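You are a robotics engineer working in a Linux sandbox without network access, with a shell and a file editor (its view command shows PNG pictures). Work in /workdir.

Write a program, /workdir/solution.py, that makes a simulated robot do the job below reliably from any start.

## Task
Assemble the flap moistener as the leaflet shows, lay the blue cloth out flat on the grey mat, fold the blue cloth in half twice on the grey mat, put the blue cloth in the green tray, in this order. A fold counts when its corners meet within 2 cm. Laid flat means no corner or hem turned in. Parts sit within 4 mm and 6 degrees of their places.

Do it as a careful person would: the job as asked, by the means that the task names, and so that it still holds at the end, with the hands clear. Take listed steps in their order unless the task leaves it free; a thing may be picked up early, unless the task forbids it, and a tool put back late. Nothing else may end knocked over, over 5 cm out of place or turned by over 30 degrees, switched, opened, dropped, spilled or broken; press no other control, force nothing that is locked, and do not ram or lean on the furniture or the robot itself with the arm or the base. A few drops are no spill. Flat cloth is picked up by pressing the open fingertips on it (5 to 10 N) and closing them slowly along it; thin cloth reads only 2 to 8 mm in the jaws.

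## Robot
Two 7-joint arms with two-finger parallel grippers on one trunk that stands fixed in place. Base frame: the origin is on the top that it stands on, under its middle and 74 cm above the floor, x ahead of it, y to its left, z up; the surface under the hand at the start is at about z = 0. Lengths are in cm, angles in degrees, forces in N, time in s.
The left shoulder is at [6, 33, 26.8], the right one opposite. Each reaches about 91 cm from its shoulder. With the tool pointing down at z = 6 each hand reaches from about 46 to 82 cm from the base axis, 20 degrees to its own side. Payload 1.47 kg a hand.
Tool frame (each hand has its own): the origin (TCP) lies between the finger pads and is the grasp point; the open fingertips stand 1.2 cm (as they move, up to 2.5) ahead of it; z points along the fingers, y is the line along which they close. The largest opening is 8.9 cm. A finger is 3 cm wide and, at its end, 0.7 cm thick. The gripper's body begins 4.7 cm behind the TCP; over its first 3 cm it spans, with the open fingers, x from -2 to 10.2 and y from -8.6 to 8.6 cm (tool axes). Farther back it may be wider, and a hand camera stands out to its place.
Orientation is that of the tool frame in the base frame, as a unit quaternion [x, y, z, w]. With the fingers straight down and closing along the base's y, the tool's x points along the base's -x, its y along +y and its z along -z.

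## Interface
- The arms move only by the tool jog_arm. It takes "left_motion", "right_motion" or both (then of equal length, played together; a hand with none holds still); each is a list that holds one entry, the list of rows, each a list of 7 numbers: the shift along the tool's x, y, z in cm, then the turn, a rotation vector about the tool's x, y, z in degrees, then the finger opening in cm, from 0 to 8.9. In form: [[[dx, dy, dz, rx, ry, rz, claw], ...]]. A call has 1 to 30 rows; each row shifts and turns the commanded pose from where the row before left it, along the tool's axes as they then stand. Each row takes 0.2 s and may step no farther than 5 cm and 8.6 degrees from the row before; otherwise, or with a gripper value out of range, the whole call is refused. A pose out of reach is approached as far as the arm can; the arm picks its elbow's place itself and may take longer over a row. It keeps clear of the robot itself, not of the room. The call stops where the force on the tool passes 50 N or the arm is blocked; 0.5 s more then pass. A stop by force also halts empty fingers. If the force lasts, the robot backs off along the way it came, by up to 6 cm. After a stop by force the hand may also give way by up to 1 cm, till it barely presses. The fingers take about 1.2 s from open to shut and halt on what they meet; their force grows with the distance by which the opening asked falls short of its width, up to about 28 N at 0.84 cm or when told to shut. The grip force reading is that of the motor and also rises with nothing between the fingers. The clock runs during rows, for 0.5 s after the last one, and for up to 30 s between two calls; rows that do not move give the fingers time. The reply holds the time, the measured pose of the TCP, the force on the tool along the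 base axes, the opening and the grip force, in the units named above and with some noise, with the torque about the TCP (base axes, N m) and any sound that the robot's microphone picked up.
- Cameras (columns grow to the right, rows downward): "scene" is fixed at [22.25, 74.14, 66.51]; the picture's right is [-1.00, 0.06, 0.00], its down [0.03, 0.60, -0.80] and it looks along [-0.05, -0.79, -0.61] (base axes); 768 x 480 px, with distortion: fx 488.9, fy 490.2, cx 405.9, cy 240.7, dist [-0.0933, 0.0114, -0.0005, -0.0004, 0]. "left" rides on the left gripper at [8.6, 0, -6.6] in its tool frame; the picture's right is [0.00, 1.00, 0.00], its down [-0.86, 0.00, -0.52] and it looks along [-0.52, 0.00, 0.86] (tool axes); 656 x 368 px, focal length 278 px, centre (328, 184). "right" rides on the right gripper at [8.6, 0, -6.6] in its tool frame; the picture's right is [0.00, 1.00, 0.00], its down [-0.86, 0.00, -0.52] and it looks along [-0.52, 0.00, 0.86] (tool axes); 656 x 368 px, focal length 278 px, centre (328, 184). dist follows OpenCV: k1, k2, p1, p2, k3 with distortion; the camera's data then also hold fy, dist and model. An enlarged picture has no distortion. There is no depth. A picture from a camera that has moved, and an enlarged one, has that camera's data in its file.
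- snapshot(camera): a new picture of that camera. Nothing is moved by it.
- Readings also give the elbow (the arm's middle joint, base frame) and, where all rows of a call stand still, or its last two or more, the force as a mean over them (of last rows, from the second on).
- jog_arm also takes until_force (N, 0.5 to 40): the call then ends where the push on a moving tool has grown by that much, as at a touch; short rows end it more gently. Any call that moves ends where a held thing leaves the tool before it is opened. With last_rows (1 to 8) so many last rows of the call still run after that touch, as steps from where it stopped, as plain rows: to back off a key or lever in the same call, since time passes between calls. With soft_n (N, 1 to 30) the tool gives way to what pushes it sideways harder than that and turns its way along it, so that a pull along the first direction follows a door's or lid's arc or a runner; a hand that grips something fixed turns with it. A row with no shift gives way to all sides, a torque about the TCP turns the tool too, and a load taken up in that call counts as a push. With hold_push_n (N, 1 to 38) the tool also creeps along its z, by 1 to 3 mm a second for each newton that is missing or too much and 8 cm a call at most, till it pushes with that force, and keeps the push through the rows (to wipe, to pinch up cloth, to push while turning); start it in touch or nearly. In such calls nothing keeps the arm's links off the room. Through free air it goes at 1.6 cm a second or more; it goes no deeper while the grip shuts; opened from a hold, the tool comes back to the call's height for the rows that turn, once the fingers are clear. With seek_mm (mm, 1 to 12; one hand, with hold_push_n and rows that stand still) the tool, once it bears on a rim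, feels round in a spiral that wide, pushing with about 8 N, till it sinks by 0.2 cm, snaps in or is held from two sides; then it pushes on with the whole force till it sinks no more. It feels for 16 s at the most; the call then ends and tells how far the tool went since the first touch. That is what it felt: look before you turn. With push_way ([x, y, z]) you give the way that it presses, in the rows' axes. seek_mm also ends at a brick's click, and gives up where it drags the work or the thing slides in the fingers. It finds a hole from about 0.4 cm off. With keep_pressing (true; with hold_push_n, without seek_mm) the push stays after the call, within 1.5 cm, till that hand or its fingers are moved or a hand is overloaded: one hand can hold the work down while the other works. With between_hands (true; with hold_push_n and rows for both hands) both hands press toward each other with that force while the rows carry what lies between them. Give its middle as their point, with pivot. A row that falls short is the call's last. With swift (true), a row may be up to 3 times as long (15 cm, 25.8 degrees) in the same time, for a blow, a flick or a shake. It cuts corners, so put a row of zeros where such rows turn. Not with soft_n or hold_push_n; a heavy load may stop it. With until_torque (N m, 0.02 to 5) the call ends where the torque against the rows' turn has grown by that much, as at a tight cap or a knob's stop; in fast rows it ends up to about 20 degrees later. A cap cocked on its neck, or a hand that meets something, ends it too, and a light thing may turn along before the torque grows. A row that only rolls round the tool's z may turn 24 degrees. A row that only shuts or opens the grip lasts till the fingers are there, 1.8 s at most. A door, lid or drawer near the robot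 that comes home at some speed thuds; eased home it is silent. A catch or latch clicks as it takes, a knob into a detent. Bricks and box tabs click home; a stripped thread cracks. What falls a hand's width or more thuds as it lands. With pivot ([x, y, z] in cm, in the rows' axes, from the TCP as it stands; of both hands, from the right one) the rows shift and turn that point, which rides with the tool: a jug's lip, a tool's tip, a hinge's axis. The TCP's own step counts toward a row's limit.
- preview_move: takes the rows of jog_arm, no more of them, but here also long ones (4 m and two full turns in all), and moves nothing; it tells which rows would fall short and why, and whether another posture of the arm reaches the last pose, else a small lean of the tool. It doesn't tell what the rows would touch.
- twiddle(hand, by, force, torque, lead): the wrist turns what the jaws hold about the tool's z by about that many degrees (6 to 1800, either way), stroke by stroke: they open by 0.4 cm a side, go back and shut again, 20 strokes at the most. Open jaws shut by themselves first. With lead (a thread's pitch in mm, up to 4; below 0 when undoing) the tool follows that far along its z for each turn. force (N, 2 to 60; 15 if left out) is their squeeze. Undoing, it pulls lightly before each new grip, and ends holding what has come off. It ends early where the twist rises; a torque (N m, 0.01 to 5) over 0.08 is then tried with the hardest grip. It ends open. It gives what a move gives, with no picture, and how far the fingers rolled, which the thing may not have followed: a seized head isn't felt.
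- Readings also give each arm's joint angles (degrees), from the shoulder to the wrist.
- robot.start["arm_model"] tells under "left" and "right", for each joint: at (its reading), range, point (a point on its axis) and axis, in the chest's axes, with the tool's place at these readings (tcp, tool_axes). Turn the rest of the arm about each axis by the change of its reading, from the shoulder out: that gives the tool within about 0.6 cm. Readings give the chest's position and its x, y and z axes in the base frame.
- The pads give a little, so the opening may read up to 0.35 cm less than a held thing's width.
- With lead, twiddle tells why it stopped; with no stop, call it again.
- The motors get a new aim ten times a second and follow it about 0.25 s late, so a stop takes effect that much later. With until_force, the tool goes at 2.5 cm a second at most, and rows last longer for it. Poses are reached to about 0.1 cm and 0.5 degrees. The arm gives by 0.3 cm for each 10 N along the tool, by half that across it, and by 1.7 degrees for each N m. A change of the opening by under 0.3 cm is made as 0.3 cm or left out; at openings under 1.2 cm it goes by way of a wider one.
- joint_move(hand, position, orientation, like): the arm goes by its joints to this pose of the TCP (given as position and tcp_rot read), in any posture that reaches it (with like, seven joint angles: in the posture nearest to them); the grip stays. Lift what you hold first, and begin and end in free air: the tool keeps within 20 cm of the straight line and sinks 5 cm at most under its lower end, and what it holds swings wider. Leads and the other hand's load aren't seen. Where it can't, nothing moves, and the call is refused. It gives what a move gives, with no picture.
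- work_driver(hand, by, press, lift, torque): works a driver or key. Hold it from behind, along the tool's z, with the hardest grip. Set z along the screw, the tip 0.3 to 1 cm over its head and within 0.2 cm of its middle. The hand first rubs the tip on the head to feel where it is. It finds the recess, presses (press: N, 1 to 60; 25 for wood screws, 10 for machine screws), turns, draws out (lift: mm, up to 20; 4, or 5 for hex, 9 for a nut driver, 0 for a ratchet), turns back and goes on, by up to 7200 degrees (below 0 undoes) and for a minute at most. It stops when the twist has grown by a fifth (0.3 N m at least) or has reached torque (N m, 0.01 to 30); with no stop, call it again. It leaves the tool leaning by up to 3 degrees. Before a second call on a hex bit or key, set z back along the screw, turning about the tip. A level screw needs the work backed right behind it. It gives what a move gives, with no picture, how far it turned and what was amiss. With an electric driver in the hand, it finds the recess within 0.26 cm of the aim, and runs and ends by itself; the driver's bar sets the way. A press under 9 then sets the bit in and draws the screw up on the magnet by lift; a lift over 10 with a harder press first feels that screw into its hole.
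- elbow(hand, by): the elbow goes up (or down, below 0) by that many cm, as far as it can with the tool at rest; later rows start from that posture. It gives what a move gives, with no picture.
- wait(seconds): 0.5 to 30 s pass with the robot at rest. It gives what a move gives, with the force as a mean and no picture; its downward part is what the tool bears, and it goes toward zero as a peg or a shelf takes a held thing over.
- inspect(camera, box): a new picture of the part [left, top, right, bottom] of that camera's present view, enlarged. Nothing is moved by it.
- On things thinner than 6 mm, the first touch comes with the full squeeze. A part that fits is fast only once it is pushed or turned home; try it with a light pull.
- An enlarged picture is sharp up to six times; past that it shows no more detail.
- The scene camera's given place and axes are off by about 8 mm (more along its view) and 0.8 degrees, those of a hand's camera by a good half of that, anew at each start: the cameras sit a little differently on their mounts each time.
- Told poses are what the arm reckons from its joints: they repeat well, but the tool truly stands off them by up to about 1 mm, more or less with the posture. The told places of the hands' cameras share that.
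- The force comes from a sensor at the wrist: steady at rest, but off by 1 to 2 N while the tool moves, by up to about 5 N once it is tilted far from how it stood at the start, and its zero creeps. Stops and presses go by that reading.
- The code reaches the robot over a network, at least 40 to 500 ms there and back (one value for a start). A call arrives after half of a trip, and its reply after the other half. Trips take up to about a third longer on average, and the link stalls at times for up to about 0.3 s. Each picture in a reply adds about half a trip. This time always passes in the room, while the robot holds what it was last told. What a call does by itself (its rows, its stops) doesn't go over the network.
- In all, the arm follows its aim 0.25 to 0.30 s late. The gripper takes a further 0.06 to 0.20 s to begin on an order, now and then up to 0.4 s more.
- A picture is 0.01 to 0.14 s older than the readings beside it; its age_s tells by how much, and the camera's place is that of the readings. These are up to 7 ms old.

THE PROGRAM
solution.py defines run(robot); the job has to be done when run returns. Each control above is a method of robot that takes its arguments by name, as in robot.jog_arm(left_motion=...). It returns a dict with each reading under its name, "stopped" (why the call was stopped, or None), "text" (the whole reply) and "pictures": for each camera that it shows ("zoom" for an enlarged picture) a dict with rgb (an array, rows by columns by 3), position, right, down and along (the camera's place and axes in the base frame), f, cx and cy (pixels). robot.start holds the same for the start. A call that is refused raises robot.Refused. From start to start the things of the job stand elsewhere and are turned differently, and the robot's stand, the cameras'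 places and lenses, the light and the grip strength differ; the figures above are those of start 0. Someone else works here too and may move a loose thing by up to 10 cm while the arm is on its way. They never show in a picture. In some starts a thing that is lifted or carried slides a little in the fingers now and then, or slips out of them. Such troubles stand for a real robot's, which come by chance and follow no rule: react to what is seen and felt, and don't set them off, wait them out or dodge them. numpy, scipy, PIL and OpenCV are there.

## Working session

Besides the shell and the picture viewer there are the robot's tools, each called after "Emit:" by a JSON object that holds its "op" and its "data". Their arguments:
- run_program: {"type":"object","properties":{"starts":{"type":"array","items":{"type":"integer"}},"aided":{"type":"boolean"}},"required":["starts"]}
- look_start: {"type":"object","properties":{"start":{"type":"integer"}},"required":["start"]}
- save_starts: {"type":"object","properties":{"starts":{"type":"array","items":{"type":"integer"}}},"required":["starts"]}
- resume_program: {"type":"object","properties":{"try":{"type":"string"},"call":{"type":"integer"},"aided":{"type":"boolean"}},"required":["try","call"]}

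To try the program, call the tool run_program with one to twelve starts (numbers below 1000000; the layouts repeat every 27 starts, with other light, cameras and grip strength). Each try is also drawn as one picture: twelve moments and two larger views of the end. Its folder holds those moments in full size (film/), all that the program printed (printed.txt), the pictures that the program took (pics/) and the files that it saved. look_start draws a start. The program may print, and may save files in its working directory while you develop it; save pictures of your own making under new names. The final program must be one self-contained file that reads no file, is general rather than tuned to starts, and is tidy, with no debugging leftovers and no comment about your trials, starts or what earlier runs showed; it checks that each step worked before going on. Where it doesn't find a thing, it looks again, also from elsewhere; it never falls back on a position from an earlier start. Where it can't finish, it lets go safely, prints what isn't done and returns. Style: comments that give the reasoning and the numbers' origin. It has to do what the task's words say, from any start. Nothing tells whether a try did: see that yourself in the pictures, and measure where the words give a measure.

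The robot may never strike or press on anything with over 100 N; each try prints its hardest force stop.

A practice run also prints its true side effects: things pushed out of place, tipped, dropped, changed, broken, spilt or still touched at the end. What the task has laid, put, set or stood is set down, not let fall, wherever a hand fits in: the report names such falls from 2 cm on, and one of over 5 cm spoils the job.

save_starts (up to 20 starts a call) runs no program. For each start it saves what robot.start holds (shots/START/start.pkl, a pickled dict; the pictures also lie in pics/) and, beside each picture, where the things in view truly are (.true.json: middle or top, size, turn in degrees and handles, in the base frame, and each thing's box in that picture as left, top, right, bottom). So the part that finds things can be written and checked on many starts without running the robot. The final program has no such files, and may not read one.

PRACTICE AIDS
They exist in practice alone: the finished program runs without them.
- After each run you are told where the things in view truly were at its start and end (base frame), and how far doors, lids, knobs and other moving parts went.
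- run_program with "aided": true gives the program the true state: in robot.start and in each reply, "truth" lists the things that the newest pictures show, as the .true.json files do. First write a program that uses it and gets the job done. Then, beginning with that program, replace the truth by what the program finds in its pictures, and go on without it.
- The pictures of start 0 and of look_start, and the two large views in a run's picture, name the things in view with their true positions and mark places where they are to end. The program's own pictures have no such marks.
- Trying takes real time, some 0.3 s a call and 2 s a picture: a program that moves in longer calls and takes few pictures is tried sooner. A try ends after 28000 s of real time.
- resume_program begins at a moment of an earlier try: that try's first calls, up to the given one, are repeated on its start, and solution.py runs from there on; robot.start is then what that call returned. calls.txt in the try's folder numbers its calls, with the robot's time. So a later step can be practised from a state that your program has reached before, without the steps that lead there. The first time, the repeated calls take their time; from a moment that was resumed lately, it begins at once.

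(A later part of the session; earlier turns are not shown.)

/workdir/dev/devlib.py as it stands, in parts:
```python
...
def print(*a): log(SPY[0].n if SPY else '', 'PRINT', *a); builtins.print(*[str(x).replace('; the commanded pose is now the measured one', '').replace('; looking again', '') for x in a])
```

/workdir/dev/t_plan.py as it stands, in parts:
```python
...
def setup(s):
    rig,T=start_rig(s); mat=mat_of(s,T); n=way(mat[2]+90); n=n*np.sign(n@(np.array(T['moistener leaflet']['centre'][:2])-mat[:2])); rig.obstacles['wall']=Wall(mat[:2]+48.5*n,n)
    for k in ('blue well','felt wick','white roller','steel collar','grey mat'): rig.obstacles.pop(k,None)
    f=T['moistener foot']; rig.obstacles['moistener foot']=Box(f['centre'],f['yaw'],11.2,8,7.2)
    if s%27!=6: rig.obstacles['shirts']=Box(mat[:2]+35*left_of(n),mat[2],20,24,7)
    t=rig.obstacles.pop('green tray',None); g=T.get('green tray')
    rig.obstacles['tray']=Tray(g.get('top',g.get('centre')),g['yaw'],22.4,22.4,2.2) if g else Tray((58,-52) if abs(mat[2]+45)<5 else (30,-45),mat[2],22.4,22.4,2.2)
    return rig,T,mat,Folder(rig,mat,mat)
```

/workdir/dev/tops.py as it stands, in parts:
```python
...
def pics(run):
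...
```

```bash
cd /workdir; cat src/h_parts.py; grep -h "in_place" runs/0[2-5]*/log.txt | grep -c .; for p in well wick roller collar; do echo $p; grep -h -B1 "in_place $p" runs/058*/log.txt | grep -v '^--' | paste - - | sed -E 's/^[0-9]+ adopt \w+ (\S+) .*tilt (\S+) .*in_place \w+ /\1 tilt \2 /' | tr '\n' ';'; echo; done
```

```text
# ---------------------------------------------------------------------------------------------
# The moistener's parts, and seeing them
# ---------------------------------------------------------------------------------------------
# All measures were taken from enlarged pictures. A part's own frame has its origin under the
# middle and x along the length. Edges are rows (point, tangent); solids are rows of planes.

EDGE_STEP = 0.25


def block(x, y, z):
    """A box between these bounds, as planes (outward normal, offset)."""
    bounds = np.sort([x, y, z], axis=1)
    return np.c_[np.r_[-np.eye(3), np.eye(3)], np.r_[-bounds[:, 0], bounds[:, 1]]]


def circle(axis, centre, radius):
    """Points and tangents round the x axis (0) or the z axis (2)."""
    angles = np.linspace(0, 2 * np.pi, int(2 * np.pi * radius / EDGE_STEP), endpoint=False)
    out = np.roll(np.c_[0 * angles, np.cos(angles), np.sin(angles)], axis, axis=1)
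    return np.c_[np.add(centre, radius * out), np.cross(np.eye(3)[axis], out)]


def drum(axis, centre, radius, length):
    """A cylinder as planes."""
    rim = circle(axis, (0, 0, 0), 1.0)[:, :3]
    normals = np.r_[rim, np.eye(3)[[axis]], -np.eye(3)[[axis]]]
    return np.c_[normals, normals @ centre + np.r_[np.full(len(rim), radius), [length / 2] * 2]]


def stroke(a, b):
    """Points and tangents from a to b."""
    count = max(int(dist(a, b) / EDGE_STEP), 1)
    shares = (np.arange(count)[:, None] + 0.5) / count
    return np.c_[a + shares * np.subtract(b, a), np.tile(unit(np.subtract(b, a)), (count, 1))]


def mirrored(*strokes):
    """These strokes (a, b) in all four quarters of a part."""
    return np.vstack([stroke(np.multiply(a, signs), np.multiply(b, signs)) for a, b in strokes
                      for signs in itertools.product((1, -1), (1, -1), (1,))])


def border(x, y, z, notch=0.0):
    """The edges of a level rectangle with these half sides, less a notch in either end."""
    return mirrored(((0, y, z), (x - 0.1, y, z)), ((x, notch, z), (x, y - 0.1, z)))


def frame_of(outer, inner, z):
    """The four bars of a frame with these outer and inner half sides, as solids."""
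    return [block(*xy, z) for s in (-1, 1) for xy in (
        ((-outer[0], outer[0]), (s * inner[1], s * outer[1])),
        ((s * inner[0], s * outer[0]), (-outer[1], outer[1])))]


def hidden(solids, points, eye):
    """Which of these points lie behind one of the solids, as seen from the eye."""
    behind = np.zeros(len(points), bool)
    for planes in solids:
        outside = points @ planes[:, :3].T - planes[:, 3] + 0.04
        slope = (eye - points) @ planes[:, :3].T
        crossing = -outside / np.where(np.abs(slope) < 1e-9, 1e-9, slope)
        enter = np.where(slope < 0, crossing, 0).max(axis=1).clip(0)
        behind |= enter < np.where(slope >= 0, crossing, 1).min(axis=1)
    return behind


def redness(view):
    return np.minimum(tint(view, 1, -1, 0), 0.6 - tint(view, 0, 1, -1)) / 0.35


def navy(view):
    return tint(view, -1, 0, 1) / 0.4


def orange(view):
    return np.minimum(tint(view, 1, -1, 0) / 0.3, tint(view, 0, 1, -1) / 0.45)


def neutral(view):
    return 1.5 - np.maximum(np.abs(tint(view, 1, -1, 0)), np.abs(tint(view, 0, 1, -1))) / 0.16


def pale(view):
    light = brightness(view)
    return np.minimum(neutral(view), (light - np.percentile(light, 70)) / 0.35 + 1.4)


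class Part:
    """What a part looks like, how it is handled, and where it is (origin `p`, axes `r`).

    The jaws take it across `width`, with the fingertips `grip` over its origin. In its place
    its origin stands `seat` over that of the part that bears it, and it passes that part's top
    at `entry`. The fingers may have to leave it up to `short` over its place.
    """

    rest = 0.0           # the height of its origin where it lies ready
    round = False
    short = 0.0
    spare = 1.6          # how much wider than the part the jaws open
    pitches = (0, 12, -12, 24, -24)

    def __init__(self):
        self.p, self.r = None, np.eye(3)

    @property
    def yaw(self):
        return heading(self.r[:2, 0])

    def put(self, xy, yaw, z=None):
        self.p, self.r = at(xy, self.rest if z is None else z), turn(UP, yaw)

    def box(self):
        return Box(self.p, self.yaw, *self.size[:2], self.p[2] + self.size[2])

    def middle(self):
        return self.p + self.r[:, 2] * self.size[2] / 2

    def corners(self, margin=0.0):
        signs = np.array(list(itertools.product((-1, 1), repeat=3)))
        return self.middle() + signs * (np.divide(self.size, 2) + margin) @ self.r.T

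    def hull(self):
        """Points whose outline in a picture covers the part."""
        return self.edges[:, :3] * (1.03, 1.04, 1) @ self.r.T + self.p

    def contour(self, eye):
        """The edges that may show from this point of its own frame."""
        return self.edges

    def hides(self, points, eye):
        return hidden(self.solids, (points - self.p) @ self.r, (eye - self.p) @ self.r)


class Foot(Part):
    name, size, colour = "foot", (11.2, 8.0, 1.6), staticmethod(redness)
    solids = [block((-5.53, 5.53), (-3.93, 3.93), (0.05, 1.0)),
              *frame_of((5.0, 3.6), (4.5, 3.1), (1, 1.6)),
              *frame_of((5.0, 3.6), (4.28, 2.88), (1, 1.38))]
    edges = np.vstack([border(5.55, 3.95, 0.05), border(5.55, 3.95, 0.95), border(5.0, 3.6, 1.6),
                       border(5.0, 3.6, 1.0), border(4.5, 3.1, 1.6), border(4.28, 2.88, 1.38),
                       border(4.28, 2.88, 1.0)])
    outline = border(5.5, 3.9, 0.9)
    face = np.vstack([border(4.8, 3.3, 1.6), border(3, 2, 1)])


class Well(Part):
    name, size, colour = "well", (8.4, 5.6, 5.2), staticmethod(navy)
    width, grip, seat, entry = 5.6, 2.0, 1.0, 1.6
    solids = [block((-4.2, 4.2), (-2.8, 2.8), (0, 0.45)),
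              *frame_of((4.2, 2.8), (3.6, 2.3), (0, 5.2))]
    edges = np.vstack([border(4.2, 2.8, 5.2, 0.75), border(3.6, 2.3, 5.2, 0.75),
                       border(4.2, 2.8, 0), mirrored(((4.2, 2.8, 0.2), (4.2, 2.8, 5.0)),
                                                     ((4.2, 0.45, 3.9), (4.2, 0.45, 4.9)))])
    outline = border(4.2, 2.8, 5.2)
    face = border(3.8, 2.45, 5.2, 0.8)


class Wick(Part):
    name, size, colour, round = "wick", (4.0, 4.0, 1.7), staticmethod(orange), True
    # The fingers fit into the well only lengthwise, nearly upright and with 0.2 cm to spare.
    width, grip, seat, entry, pitches = 4.0, 0.8, 0.45, 5.2, (0, 6, -6)
    solids = [drum(2, (0, 0, 0.85), 1.98, 1.7)]
    edges = np.vstack([circle(2, (0, 0, 0.02), 1.98), circle(2, (0, 0, 1.68), 1.98)])
    outline = circle(2, (0, 0, 1.7), 2.0)
    face = np.vstack([circle(2, (0, 0, 1.7), 1.5), circle(2, (0, 0, 1.7), 0.7)])


class Roller(Part):
    name, size, colour = "roller", (8.8, 3.8, 3.8), staticmethod(pale)
    rest = 0.3           # on its chock
    # The fingertips meet the well's rim when the stubs have just entered the notches.
    width, grip, seat, entry, short = 3.8, 1.4, 2.35, 5.2, 1.55
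    pitches = (0, 10, -10)
    solids = [drum(0, (0, 0, 1.9), 1.9, 7.0), drum(0, (0, 0, 1.9), 0.4, 8.8)]
    edges = np.vstack([circle(0, (s * x, 0, 1.9), radius) for s in (-1, 1)
                       for x, radius in ((3.47, 1.87), (4.37, 0.38))])
    outline = border(3.6, 2.0, 2.0)
    face = np.vstack([border(3.0, 1.3, 2.0), border(2.5, 0.5, 2.0)])

    def contour(self, eye):
        """Its ends, and the lines where the sight grazes the drum and the stubs."""
        toward, lines = (eye - UP * 1.9) * (0, 1, 1), [self.edges]
        for radius, first, last in ((1.9, -3.3, 3.3), (0.4, 3.6, 4.3), (0.4, -4.3, -3.6)):
            graze = np.degrees(np.arccos(radius / np.linalg.norm(toward)))
            for angle in (graze, -graze):
                _, y, z = turn((1, 0, 0), angle) @ unit(toward) * radius + UP * 1.9
                lines.append(stroke((first, y, z), (last, y, z)))
        return np.vstack(lines)


class Collar(Part):
    name, size, colour = "collar", (9.8, 6.3, 1.1), staticmethod(neutral)
    # It is held by its thin plate; the fingertips below that meet the well's rim first.
    width, grip, seat, entry, short = 5.7, 0.3, 4.4, 6.15, 0.55
    pitches = (0, 8, -8)
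    solids = [*frame_of((4.9, 2.85), (3.75, 1.85), (0.8, 1.1)),
              *(block((s * 4.6, s * 4.9), (-2.85, 2.85), (0, 0.8)) for s in (-1, 1)),
              *(block((s * 3.05, s * 4.6), (t * 2.9, t * 3.15), (0.1, 1.05))
                for s in (-1, 1) for t in (-1, 1))]
    edges = np.vstack([border(4.9, 2.85, 1.1), border(3.75, 1.85, 1.1), border(3.75, 1.85, 0.8),
                       mirrored(((0, 2.85, 0.8), (3.0, 2.85, 0.8)), ((4.9, 0, 0), (4.9, 2.8, 0)),
                                ((3.1, 3.15, 1.05), (4.6, 3.15, 1.05)),
                                ((3.1, 3.15, 0.1), (4.6, 3.15, 0.1)))])
    outline = np.vstack([border(4.9, 2.9, 1.0), border(3.7, 1.8, 1.0)])
    face = border(4.3, 2.35, 1.1)


def grain(picture, faint):
    """The edges' directions as (cos, sin) of twice the normal's angle, 1 long where distinct."""
    gx, gy = (cv2.Sobel(picture, cv2.CV_32F, *order, scale=1 / 8) for order in ((1, 0), (0, 1)))
    both = np.dstack([(gx * gx - gy * gy).sum(axis=2), 2 * (gx * gy).sum(axis=2)])
    return both / (np.linalg.norm(both, axis=2, keepdims=True) + 3 * faint ** 2)


def doubled(tangents):
    """What grain() gives on edges that run along these level or picture directions."""
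    x, y = tangents[..., 0], tangents[..., 1]
    return np.stack([y * y - x * x, -2 * x * y], axis=-1) / (x * x + y * y + 1e-12)[..., None]


def search(views, part, centre, reach, taken=()):
    """Likely places of a part within reach of a point, best first: (score, xy, yaw).

    The score joins the part's colour with its outline, of which the weaker pair of sides counts.
    """
    chart, z = Chart(centre, reach + 7, 0.3), part.rest + part.outline[0, 2]
    layers = np.array([grain(chart.lay(view, view.log, z), 0.04) for view in views])
    edges = np.nansum(layers, axis=0) / np.maximum(np.isfinite(layers).sum(axis=0), 1)
    edges = cv2.GaussianBlur(np.float32(edges), (0, 0), 0.7)
    colour = np.clip(chart.merge(views, part.colour, z), 0, 1)
    lengthwise = np.abs(part.outline[:, 3]) > 0.7
    groups = [part.outline[(lengthwise == side) & (np.sign(part.outline[:, int(side)]) == sign)]
              for side in (False, True) for sign in (-1, 1)]
    best, yaws = np.zeros(chart.xy.shape[:2]), np.zeros(chart.xy.shape[:2])
    for yaw in range(0, 180, 180 if part.round else 6):
        r, sides = turn(UP, yaw), []
        for group in groups:
            weights = doubled(group[:, 3:] @ r.T) / len(group)
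            sides.append(sum(gather(edges[..., k], chart.stamp(group[:, :3] @ r.T, weights[:, k]))
                             for k in (0, 1)))
        inside = gather(colour, chart.stamp(part.face[:, :3] @ r.T, 1 / len(part.face)))
        score = np.prod(np.clip(sides, 0.02, 1), axis=0) ** 0.25 * inside ** 2
        yaws[score > best] = yaw
        best = np.maximum(best, score)
    best[np.linalg.norm(chart.xy - centre[:2], axis=2) > reach] = 0
    for other in taken:
        best[np.linalg.norm(chart.xy - other.p[:2], axis=2) < 3] = 0
    places = []
    for _ in range(4):
        score, xy = chart.peak(best)
        places.append((score, xy, yaws.flat[np.argmax(best)]))
        best[np.linalg.norm(chart.xy - xy, axis=2) < 3] = 0
    return places


class Fit:
    """Fits a part's pose to its edges in one view.

    The pose is changed by shifts along and turns about `axes`; `spreads` tell how far each of
    these six is likely to be off. `screens` are other parts that may hide some of it; `least`
    is the share of its edges that should show all the same.
    """

    def __init__(self, view, part, spreads, axes=np.eye(3), screens=(), least=0.5):
        self.view, self.part, self.axes, self.screens = view, part, axes, screens
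        eye = (view.pose()[0] - part.p) @ part.r
        self.least = least * np.sum(~hidden(part.solids, part.contour(eye)[:, :3], eye))
        self.spreads, self.middle, self.r = np.array(spreads), part.middle(), part.r
        self.scale = view.focal / dist(self.middle, view.pose()[0])      # pixels to a centimetre
        self.field = view.free[..., None] * grain(
            cv2.GaussianBlur(view.log, (0, 0), 0.03 * self.scale), 0.4 / self.scale)

    def posed(self, change):
        r = from_rotvec(self.axes @ change[3:]) @ self.r
        return self.middle + self.axes @ change[:3] - r[:, 2] * self.part.size[2] / 2, r

    def edges(self, change):
        """The points and tangents, in its own frame, of the edges that the part shows."""
        (p, r), eye = self.posed(change), self.view.pose()[0]
        edges = self.part.contour((eye - p) @ r)
        shown = ~hidden(self.part.solids, edges[:, :3], (eye - p) @ r)
        for screen in self.screens:
            shown &= ~screen.hides(edges[:, :3] @ r.T + p, eye)
        return edges[shown, :3], edges[shown, 3:]

    def scan(self, change, spans, step, count):
        """The best few distinct changes on a grid of +-spans round this one."""
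        view, soft = self.view, cv2.GaussianBlur(self.field, (0, 0), step * self.scale / 2)
        # A turn of 14 degrees moves the part's ends by about 1 cm.
        steps = np.repeat([step, step * 14], 3)
        marks = [np.arange(-(span // s), span // s + 1) * s for span, s in zip(spans, steps)]
        shifts, changes, scores = np.array(list(itertools.product(*marks[:3]))), [], []
        for swing in itertools.product(*marks[3:]):
            turned = change + np.r_[0, 0, 0, swing]
            (p, r), (points, tangents) = self.posed(turned), self.edges(turned)
            changes.append(turned + np.pad(shifts, ((0, 0), (0, 3))))
            if len(points) == 0:
                scores.append(np.zeros(len(shifts)))
                continue
            points = points @ r.T + p
            along = view.project(points + 0.05 * tangents @ r.T) - view.project(points)
            values = view.sample(soft, view.project(points + (shifts @ self.axes.T)[:, None]))
            scores.append((values * doubled(along)).sum(axis=(1, 2)) / max(len(points), self.least))
        changes, scores, best = np.vstack(changes), np.concatenate(scores), []
        while len(best) < count and scores.max() > -1:
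            best.append(changes[np.argmax(scores)])
            scores[np.abs((changes - best[-1]) / steps).max(axis=1) < 2.5] = -1
        return best

    def refine(self, change):
        """(share of the edges found, change) after drawing the edges onto those in the view."""
        view, share = self.view, 0.0
        for reach in (0.12, 0.08, 0.06):
            (p, r), (points, tangents) = self.posed(change), self.edges(change)
            if len(points) < 10:
                return 0.0, change
            pixels, across, offsets, slopes = across_edges(
                view, points @ r.T + p, tangents @ r.T, max(round(reach * self.scale), 2))
            shift, height = strongest(offsets, np.linalg.norm(slopes, axis=2))
            found, shown = pixels + shift[:, None] * across, view.shows(pixels)
            weight = np.clip(height / 0.15, 0, 1) * shown

            def misses(change):
                p, r = self.posed(change)
                off = ((view.project(points @ r.T + p) - found) * across).sum(axis=1)
                return np.r_[weight * off / self.scale / 0.025, change / self.spreads]

            fit = optimize.least_squares(misses, change, loss=lambda z: soft_loss(z, len(points)))
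            change, near = fit.x, np.abs(fit.fun[:len(points)]) < 1.6 * weight
            share = np.sum(near & (weight > 0.4)) / max(shown.sum(), self.least)
        return float(share), change

    def adopt(self, spans):
        """Search within +-spans and give the part the pose found; False if it is not there.

        A true fit finds 0.7 to 1 of the edges, a false one seldom more than 0.4.
        """
        close = np.sign(spans) * np.repeat([0.25, 3], 3)
        self.share, change = max((self.refine(self.scan(rough, close, 0.07, 1)[0])
                                  for rough in self.scan(np.zeros(6), spans, 0.2, 3)),
                                 key=lambda fitted: fitted[0])
        if self.share > 0.56:
            self.part.p, self.part.r = self.posed(change)
        return self.share > 0.56


def soft_loss(squares, count):
    """Cauchy's loss and its derivatives for the first `count` misses, squares for the rest."""
    soft = np.arange(len(squares)) < count
    slope = np.where(soft, 1 / (1 + squares), 1.0)
    return np.array([np.where(soft, np.log1p(squares), squares), slope, -slope ** 2 * soft])
74
well
0.87 tilt 0.1 True [0.06 0.02 0.03] ;0.92 tilt 0.2 True [-0.07 -0.06 -0.01] ;0.92 tilt 0.2 True [-0.06  0.01 -0.03] ;0.91 tilt 0.2 True [-0.05  0.06 -0.  ] ;0.94 tilt 0.4 True [ 0.11  0.02 -0.06] ;0.93 tilt 0.5 True [ 0.07 -0.02  0.06] ;0.96 tilt 0.3 True [-0.07 -0.05  0.01] ;0.96 tilt 0.1 True [0.02 0.05 0.13] ;0.98 tilt 0.2 True [ 0.1  -0.02 -0.12] ;0.92 tilt 0.0 True [ 0.03 -0.07  0.13] ;0.94 tilt 0.5 True [0.1  0.02 0.16] ;
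wick
1.00 tilt 0.6 True [-0.15 -0.08  0.17] ;0.96 tilt 0.9 True [ 0.16 -0.1   0.28] ;0.97 tilt 1.2 False [ 0.   -0.04  0.31] ;0.92 tilt 2.5 True [-0.03  0.1   0.23] ;0.97 tilt 1.0 True [ 0.09 -0.2   0.25] ;0.94 tilt 0.9 True [ 0.02 -0.07  0.07] ;0.96 tilt 1.3 False [ 0.   -0.2   0.33] ;0.84 tilt 4.7 False [ 0.11 -0.01  0.04] ;1.00 tilt 1.2 True [-0.05 -0.26  0.22] ;1.00 tilt 1.2 True [-0.03 -0.1   0.23] ;1.00 tilt 3.5 False [-0.04 -0.19  0.31] ;0.98 tilt 4.8 False [0.05 0.02 0.09] ;1.00 tilt 2.0 False [ 0.02 -0.18  0.31] ;0.97 tilt 4.8 False [-0.1  -0.07  0.16] ;0.97 tilt 0.6 True [-0.01  0.16  0.24] ;
roller
0.95 tilt 0.4 True [-0.01  0.01 -0.01] ;0.92 tilt 0.2 True [-0.02  0.09 -0.03] ;0.95 tilt 0.3 True [ 0.04  0.02 -0.05] ;0.94 tilt 0.5 True [-0.15 -0.06  0.06] ;0.95 tilt 0.2 True [ 0.05 -0.04  0.01] ;0.94 tilt 0.0 True [0.09 0.03 0.01] ;0.96 tilt 0.3 True [ 0.05 -0.09  0.01] ;0.90 tilt 0.4 True [ 0.06 -0.01 -0.09] ;
collar
0.77 tilt 0.4 True [ 0.13 -0.02  0.  ] ;0.78 tilt 0.6 True [0.04 0.01 0.23] ;0.82 tilt 4.0 False [ 0.1   0.12 -0.2 ] ;0.92 tilt 0.6 True [ 0.01 -0.05 -0.03] ;0.81 tilt 2.6 True [-0.01 -0.01 -0.03] ;0.83 tilt 0.6 True [-0.01 -0.01  0.01] ;0.85 tilt 0.3 True [ 0.    0.07 -0.02] ;0.86 tilt 0.3 True [-0.   -0.04  0.09] ;0.80 tilt 0.4 True [ 0.01 -0.02  0.03] ;
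```

```bash
cd /workdir/dev; cat > t_y.py <<'EOF'
from t_room import *
for s in (1,3,4,6,20,13,15):
    last={}
    for d in pics('/workdir/runs/058_start%d'%s):
        if d['n']>(82 if s in (4,6,20) else 150): break
        for t in d['truth'] or []: last[t['name']]=(d['n'],t)
    w,k=last['blue well'][1],last['felt wick'][1]
    if s==1: print(w,k)
    print(s,last['felt wick'][0],np.round(np.subtract(k['centre'],w['centre']),2),w['centre'],k.get('size'),k.get('tilt'))
EOF
OMP_NUM_THREADS=1 python3 t_y.py; cat /tmp/a.txt /tmp/b.txt; cut -c1-150 ../runs/058_start4/log.txt | sed -n '9,30p'
```

```text
{'name': 'blue well', 'centre': [19.7, -6.2, 3.6], 'size': [8.4, 5.6, 5.2], 'yaw': -89.0, 'tilt': 0, 'foot_top_z': [1.0, 6.2]} {'name': 'felt wick', 'centre': [19.7, -6.3, 2.4], 'size': [4.0, 4.0, 1.7], 'yaw': -167.0, 'tilt': 0, 'foot_top_z': [1.5, 3.2]}
1 149 [ 0.  -0.1 -1.2] [19.7, -6.2, 3.6] [4.0, 4.0, 1.7] 0
3 146 [-0.1  0.  -1.2] [24.4, -41.4, 3.6] [4.0, 4.0, 1.7] 0
4 81 [ 0.   0.  -1.2] [20.0, -5.3, 3.6] [4.0, 4.0, 1.7] 0
6 76 [ 0.  -0.1 -1.2] [46.1, 12.2, 3.6] [4.0, 4.0, 1.7] 0
20 79 [ 0.   0.  -1.2] [16.3, -2.3, 3.6] [4.0, 4.0, 1.7] 0
13 146 [ 0.   0.2 -1.2] [11.2, -6.8, 3.6] [4.0, 4.0, 1.7] 0
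15 143 [-0.1  0.1 -1.2] [16.9, -5.3, 3.6] [4.0, 4.0, 1.7] 0
53 insert well True 
54 adopt well 0.98 [20.03 -5.26  0.87] yaw 42.1 tilt 0.2 moved [ 0.08  0.04 -0.12] 
54 in_place well True [ 0.1  -0.02 -0.12] 
57 adopt wick 0.90 [ 37.75 -20.13   0.03] yaw 0.2 tilt 1.0 moved [0.06 0.16 0.03] 
62 take wick left pitch 0 open 3.92 
64 adopt wick 0.96 [ 25.62 -10.89   1.39] yaw 12.4 tilt 2.1 moved [-0.02  0.04 -0.05] 
66 adopt wick 0.96 [19.13 -4.19  8.79] yaw 12.5 tilt 1.0 moved [ 0.13 -0.03 -0.05] 
67 adopt well 0.96 [20.1  -5.3   1.14] yaw 42.3 tilt 0.1 moved [ 0.07 -0.03  0.14] 
78 insert wick True 
79 adopt well 0.93 [20.14 -5.32  1.19] yaw 42.0 tilt 0.5 moved [ 0.01 -0.02  0.05] 
79 adopt wick 1.00 [20.23 -5.49  1.94] yaw 42.1 tilt 3.5 moved [ 0.09 -0.16  0.35] 
79 in_place wick False [-0.04 -0.19  0.31] 
81 adopt well 0.99 [20.06 -5.25  1.25] yaw 42.2 tilt 0.3 moved [-0.07  0.07  0.06] 
81 adopt wick 0.98 [20.09 -5.2   1.78] yaw 41.7 tilt 4.8 moved [-0.1   0.07  0.14] 
81 in_place wick False [0.05 0.02 0.09] 
81 PRINT wick: not seen in its place; looking again
83 adopt wick 0.98 [20.09 -5.25  1.77] yaw 40.4 tilt 4.8 moved [-0.05 -0.09 -0.02] 
85 adopt wick 0.85 [20.14 -5.31  1.66] yaw 38.5 tilt 4.1 moved [ 0.05 -0.01 -0.11] 
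87 PRINT wick: the fingers met something beside the wick; looking again
95 adopt wick 0.94 [20.13 -5.22  1.78] yaw 37.7 tilt 4.9 moved [-0.06  0.04  0.12] 
97 adopt wick 0.86 [20.08 -5.32  1.73] yaw 37.4 tilt 2.3 moved [-0.02 -0.08 -0.05] 
99 PRINT wick: the fingers met something beside the wick; looking again
```

```bash
cd /workdir/dev; cat > t_y.py <<'EOF'
from t_room import *
seen={}
for d in pics('/workdir/runs/058_start0'):
    for t in d['truth'] or []:
        k=(t['name'],tuple(t.get('centre',t.get('top',[0]))))
        if k not in seen and t['name'] not in ('blue cloth',): seen[k]=1; print(d['n'],t['name'],k[1],t.get('yaw'),t.get('size'))
EOF
OMP_NUM_THREADS=1 python3 t_y.py; sed -n '22,36p' ../runs/058_start0/spy.txt | cut -c1-260; cat /tmp/a.txt /tmp/b.txt; grep -n "^class Arm" -A105 ../src/b_arm.py | head -150
```

```text
0 moistener foot (4.8, -13.0, 0.8) -59.0 [11.2, 8.0, 1.6]
0 blue well (19.0, -33.0, 2.6) -69.0 [8.4, 5.6, 5.2]
0 felt wick (42.0, -31.9, 0.9) -134.0 [4.0, 4.0, 1.7]
0 white roller (28.2, -31.8, 2.2) 1.0 [3.8, 3.8, 8.8]
0 steel collar (34.0, -18.2, 0.6) -23.0 [9.8, 6.3, 1.1]
0 green tray (24.7, -52.2, 0.4) -89.0 [20.8, 20.8]
0 green tray (24.7, -52.2, 1.1) -89.0 [21.4, 21.4, 2.2]
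0 moistener leaflet (62.2, -27.9, 13.3) -101.0 [42.0, 19.3, 26.5]
0 roller chock (28.4, -31.8, 0.6) -89.0 [5.0, 4.8, 1.2]
0 light switch rocker (77.3, -66.0, 45.3) None None
5 grey mat (28.3, 9.0, 0.0) -90.0 [46.0, 34.0]
34 moistener foot (11.2, -18.2, 0.8) -64.0 [11.2, 8.0, 1.6]
37 blue well (18.3, -29.3, 2.6) -69.0 [8.4, 5.6, 5.2]
37 white roller (28.3, -31.8, 2.2) 1.0 [3.8, 3.8, 8.8]
22 149 52.0 jog_arm {} R12 p[44.61, -22.62, 36.02] f[0.5, 0.5, 0.0] o8.88 q[30, -15, -13, 110, -3, 84, 3]
23 152 55.4 jog_arm {} L13 p[9.41, -10.29, 16.2] f[0.1, 0.0, 0.6] o8.88 q[81, -5, -5, 137, 33, 45, -96]
24 153  inspect {'camera': 'left', 'box': [197, 75, 459, 223]}
25 171 67.6 jog_arm {} L24 p[6.89, -15.42, 7.81] f[0.0, -0.1, 0.4] o0.0 q[93, 11, -6, 132, 24, 28, 96]
26 172 68.6 jog_arm {} L1 p[6.94, -15.44, 4.92] f[-0.2, 0.2, 0.4] o0.0 q[92, 16, -4, 132, 28, 24, 93]
27 174 71.4 jog_arm {'until_force': 2.5} L10 p[6.93, -15.41, 3.75] f[-0.1, -0.3, 1.0] o0.0 q[91, 17, -3, 132, 29, 23, 91] stopped in row 10 (left hand): the force on the tool changed by as much as was asked; the commanded pose now lies on the row's line, as fa
28 174 72.5 jog_arm {} L1 p[6.94, -15.39, 3.84] f[0.1, 0.2, 0.0] o0.0 q[91, 17, -3, 132, 29, 23, 91]
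29 178 77.2 jog_arm {'until_force': 18} L19 p[14.29, -20.75, 3.79] f[-4.3, 3.1, 1.6] o0.0 q[83, 26, -5, 117, 28, 31, 85]
30 179 78.2 jog_arm {} L1 p[14.32, -20.59, 3.91] f[-2.3, -1.9, 0.4] o0.0 q[83, 26, -5, 118, 28, 30, 85]
31 180 79.5 jog_arm {} L2 p[14.41, -20.41, 9.88] f[0.2, 0.1, 0.4] o0.0 q[85, 18, -7, 117, 23, 37, 90]
32 182 81.3 jog_arm {} R4 p[40.59, -12.91, 36.06] f[-0.1, 0.0, 0.1] o8.88 q[36, -15, -5, 110, -1, 84, 2]
33 184 85.0 jog_arm {} L14 p[9.53, -13.68, 16.27] f[0.2, 0.0, 0.1] o8.88 q[88, -6, 0, 143, -27, 23, 51]
34 184  inspect {'camera': 'left', 'box': [163, 56, 491, 240]}
35 187 88.4 jog_arm {} L8 p[13.82, 4.1, 35.91] f[0.0, 0.1, 0.8] o8.88 q[95, -36, -13, 126, -7, 88, 9]
36 190 92.1 jog_arm {} R14 p[19.47, -33.69, 10.54] f[-0.2, -0.4, 0.0] o7.2 q[-8, -54, -23, 176, -2, 72, 47]
77:class Arm:
78-    """One arm's model and its present state."""
79-
80-    def __init__(self, name, start):
81-        self.name = name
82-        model, chest = start["arm_model"][name], np.array(start["chest position"])
83-        self.limits = np.array(model["range"])
84-        # Refer the told model to the posture with all joints at zero.
85-        self.points = np.array(model["point"]) + chest
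86-        self.axes = np.array([unit(a) for a in model["axis"]])
87-        self.tcp = np.array(model["tcp"]) + chest
88-        self.tool = Rotation.from_matrix(np.array(model["tool_axes"]).T).as_matrix()
89-        self.tcp, self.tool, self.points, self.axes, _ = self.chain(-np.array(model["at"]))
90-        self.base = self.points[0, :2]
91-        self.mirror = np.sign(self.axes[0, 2])
92-        foot, flip = at(self.base, 0), np.array([1, self.mirror, 1])
93-        shapes = [(link, beads(foot + flip * a, foot + flip * b, r))
94-                  for link, a, b, r in LINK_SHAPES]
95-        self.link_of = np.concatenate([np.full(len(s), link) for link, s in shapes])
96-        self.shape = np.vstack([s for _, s in shapes])
97-        self.mount = np.zeros(6)
98-        self.busy = False
99-        self.halts = []          # poses at which the robot's own guard has stopped this arm
100-        self.read(start)
101-        self.aim_p, self.aim_r, self.claw = self.p, self.r, FULL_OPEN
102-        picture = start["pictures"][name]
103-        self.focal, self.frame = picture["f"], np.array(np.shape(picture["rgb"])[1::-1])
104-
105-    def read(self, reply):
106-        name = self.name
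107-        self.p = np.array(reply[name + "_position"])
108-        self.r = Rotation.from_quat(reply[name + "_tcp_rot"]).as_matrix()
109-        self.q = np.array(reply[name + "_joint angles"])
110-        self.force = np.array(reply[name + "_wrist_force"])
111-        self.opening = reply[name + "_opening"]
112-
113-    def tips(self):
114-        return self.p + self.r[:, 2] * tip_lead(self.opening)
115-
116-    def frame_round(self, points):
117-        """The box of the camera's picture, in its own proportions, that holds these points."""
118-        local = ((points - self.p) @ self.r - CAMERA_AT) @ turn((0, 1, 0), -CAMERA_LEAN)
119-        pixels = np.c_[local[:, 1], -local[:, 0]] / local[:, 2:] * self.focal + self.frame / 2
120-        low, high = np.clip(pixels.min(axis=0) - 12, 0, None), pixels.max(axis=0) + 12
121-        size = self.frame * np.clip(((high - low) / self.frame).max(), 0.4, 1)
122-        corner = np.clip((low + high - size) / 2, 0, self.frame - size)
123-        return [int(v) for v in (*corner, *(corner + size))]
124-
125-    def chain(self, q):
126-        """The tool's pose, the joints' points and axes, and each link's motion from zero."""
127-        r, t, points, axes, links = np.eye(3), np.zeros(3), [], [], []
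128-        for point, axis, angle in zip(self.points, self.axes, q):
129-            links.append((r, t))
130-            points.append(r @ point + t)
131-            axes.append(r @ axis)
132-            r = r @ turn(axis, angle)
133-            t = points[-1] - r @ point
134-        return r @ self.tcp + t, r @ self.tool, np.array(points), np.array(axes), links
135-
136-    def follow(self, p, r, q):
137-        """Joint angles near q for this pose, with joint 3 (the elbow's swing) kept; or None."""
138-        q, free = np.array(q, float), [0, 1, 3, 4, 5, 6]
139-        for _ in range(16):
140-            now_p, now_r, points, axes, _ = self.chain(q)
141-            skew = r @ now_r.T - now_r @ r.T
142-            miss = np.array([*(p - now_p) / 30, skew[2, 1] / 2, skew[0, 2] / 2, skew[1, 0] / 2])
143-            if np.abs(miss).max() < 2e-3:
144-                inside = (q > self.limits[:, 0] + 3) & (q < self.limits[:, 1] - 1.5)
145-                # The arm is stretched straight with joint 4 at 23 degrees.
146-                return q if inside.all() and q[3] > 38 else None
147-            jac = np.vstack([np.cross(axes, now_p - points).T / 30, axes.T])[:, free]
148-            step = jac.T @ np.linalg.solve(jac @ jac.T + 1e-3 * np.eye(6), miss)
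149-            q[free] += np.degrees(step * min(1, 0.5 / np.abs(step).max()))
150-        return None
151-
152-    def posture(self, p, r, swing=0.0):
153-        """The elbow-up posture for this pose, or None. Joint 7 is 0 with the camera outward."""
154-        wrist = p - 24.7 * r[:, 2]
155-        outward = heading(wrist[:2] - self.base)
156-        q = [self.mirror * outward - swing, 0, swing, 110, 0, 70,
157-             np.clip(self.mirror * wrap(outward - side_of(r)), -165, 165)]
158-        return self.follow(np.asarray(p, float), r, q)
159-
160-    def spheres(self, q, opening):
161-        """The links, the gripper's body and the fingers as spheres in the base frame."""
162-        p, r, _, _, links = self.chain(q)
163-        arm = self.shape.copy()
164-        for index, (link_r, link_t) in enumerate(links):
165-            own = self.link_of == index
166-            arm[own, :3] = arm[own, :3] @ link_r.T + link_t
167-        fingers, body = map(np.copy, hand_shape(float(opening)))
168-        for part in (fingers, body):
169-            part[:, :3] = part[:, :3] @ r.T + p
170-        return arm, body, fingers
171-
172-
```

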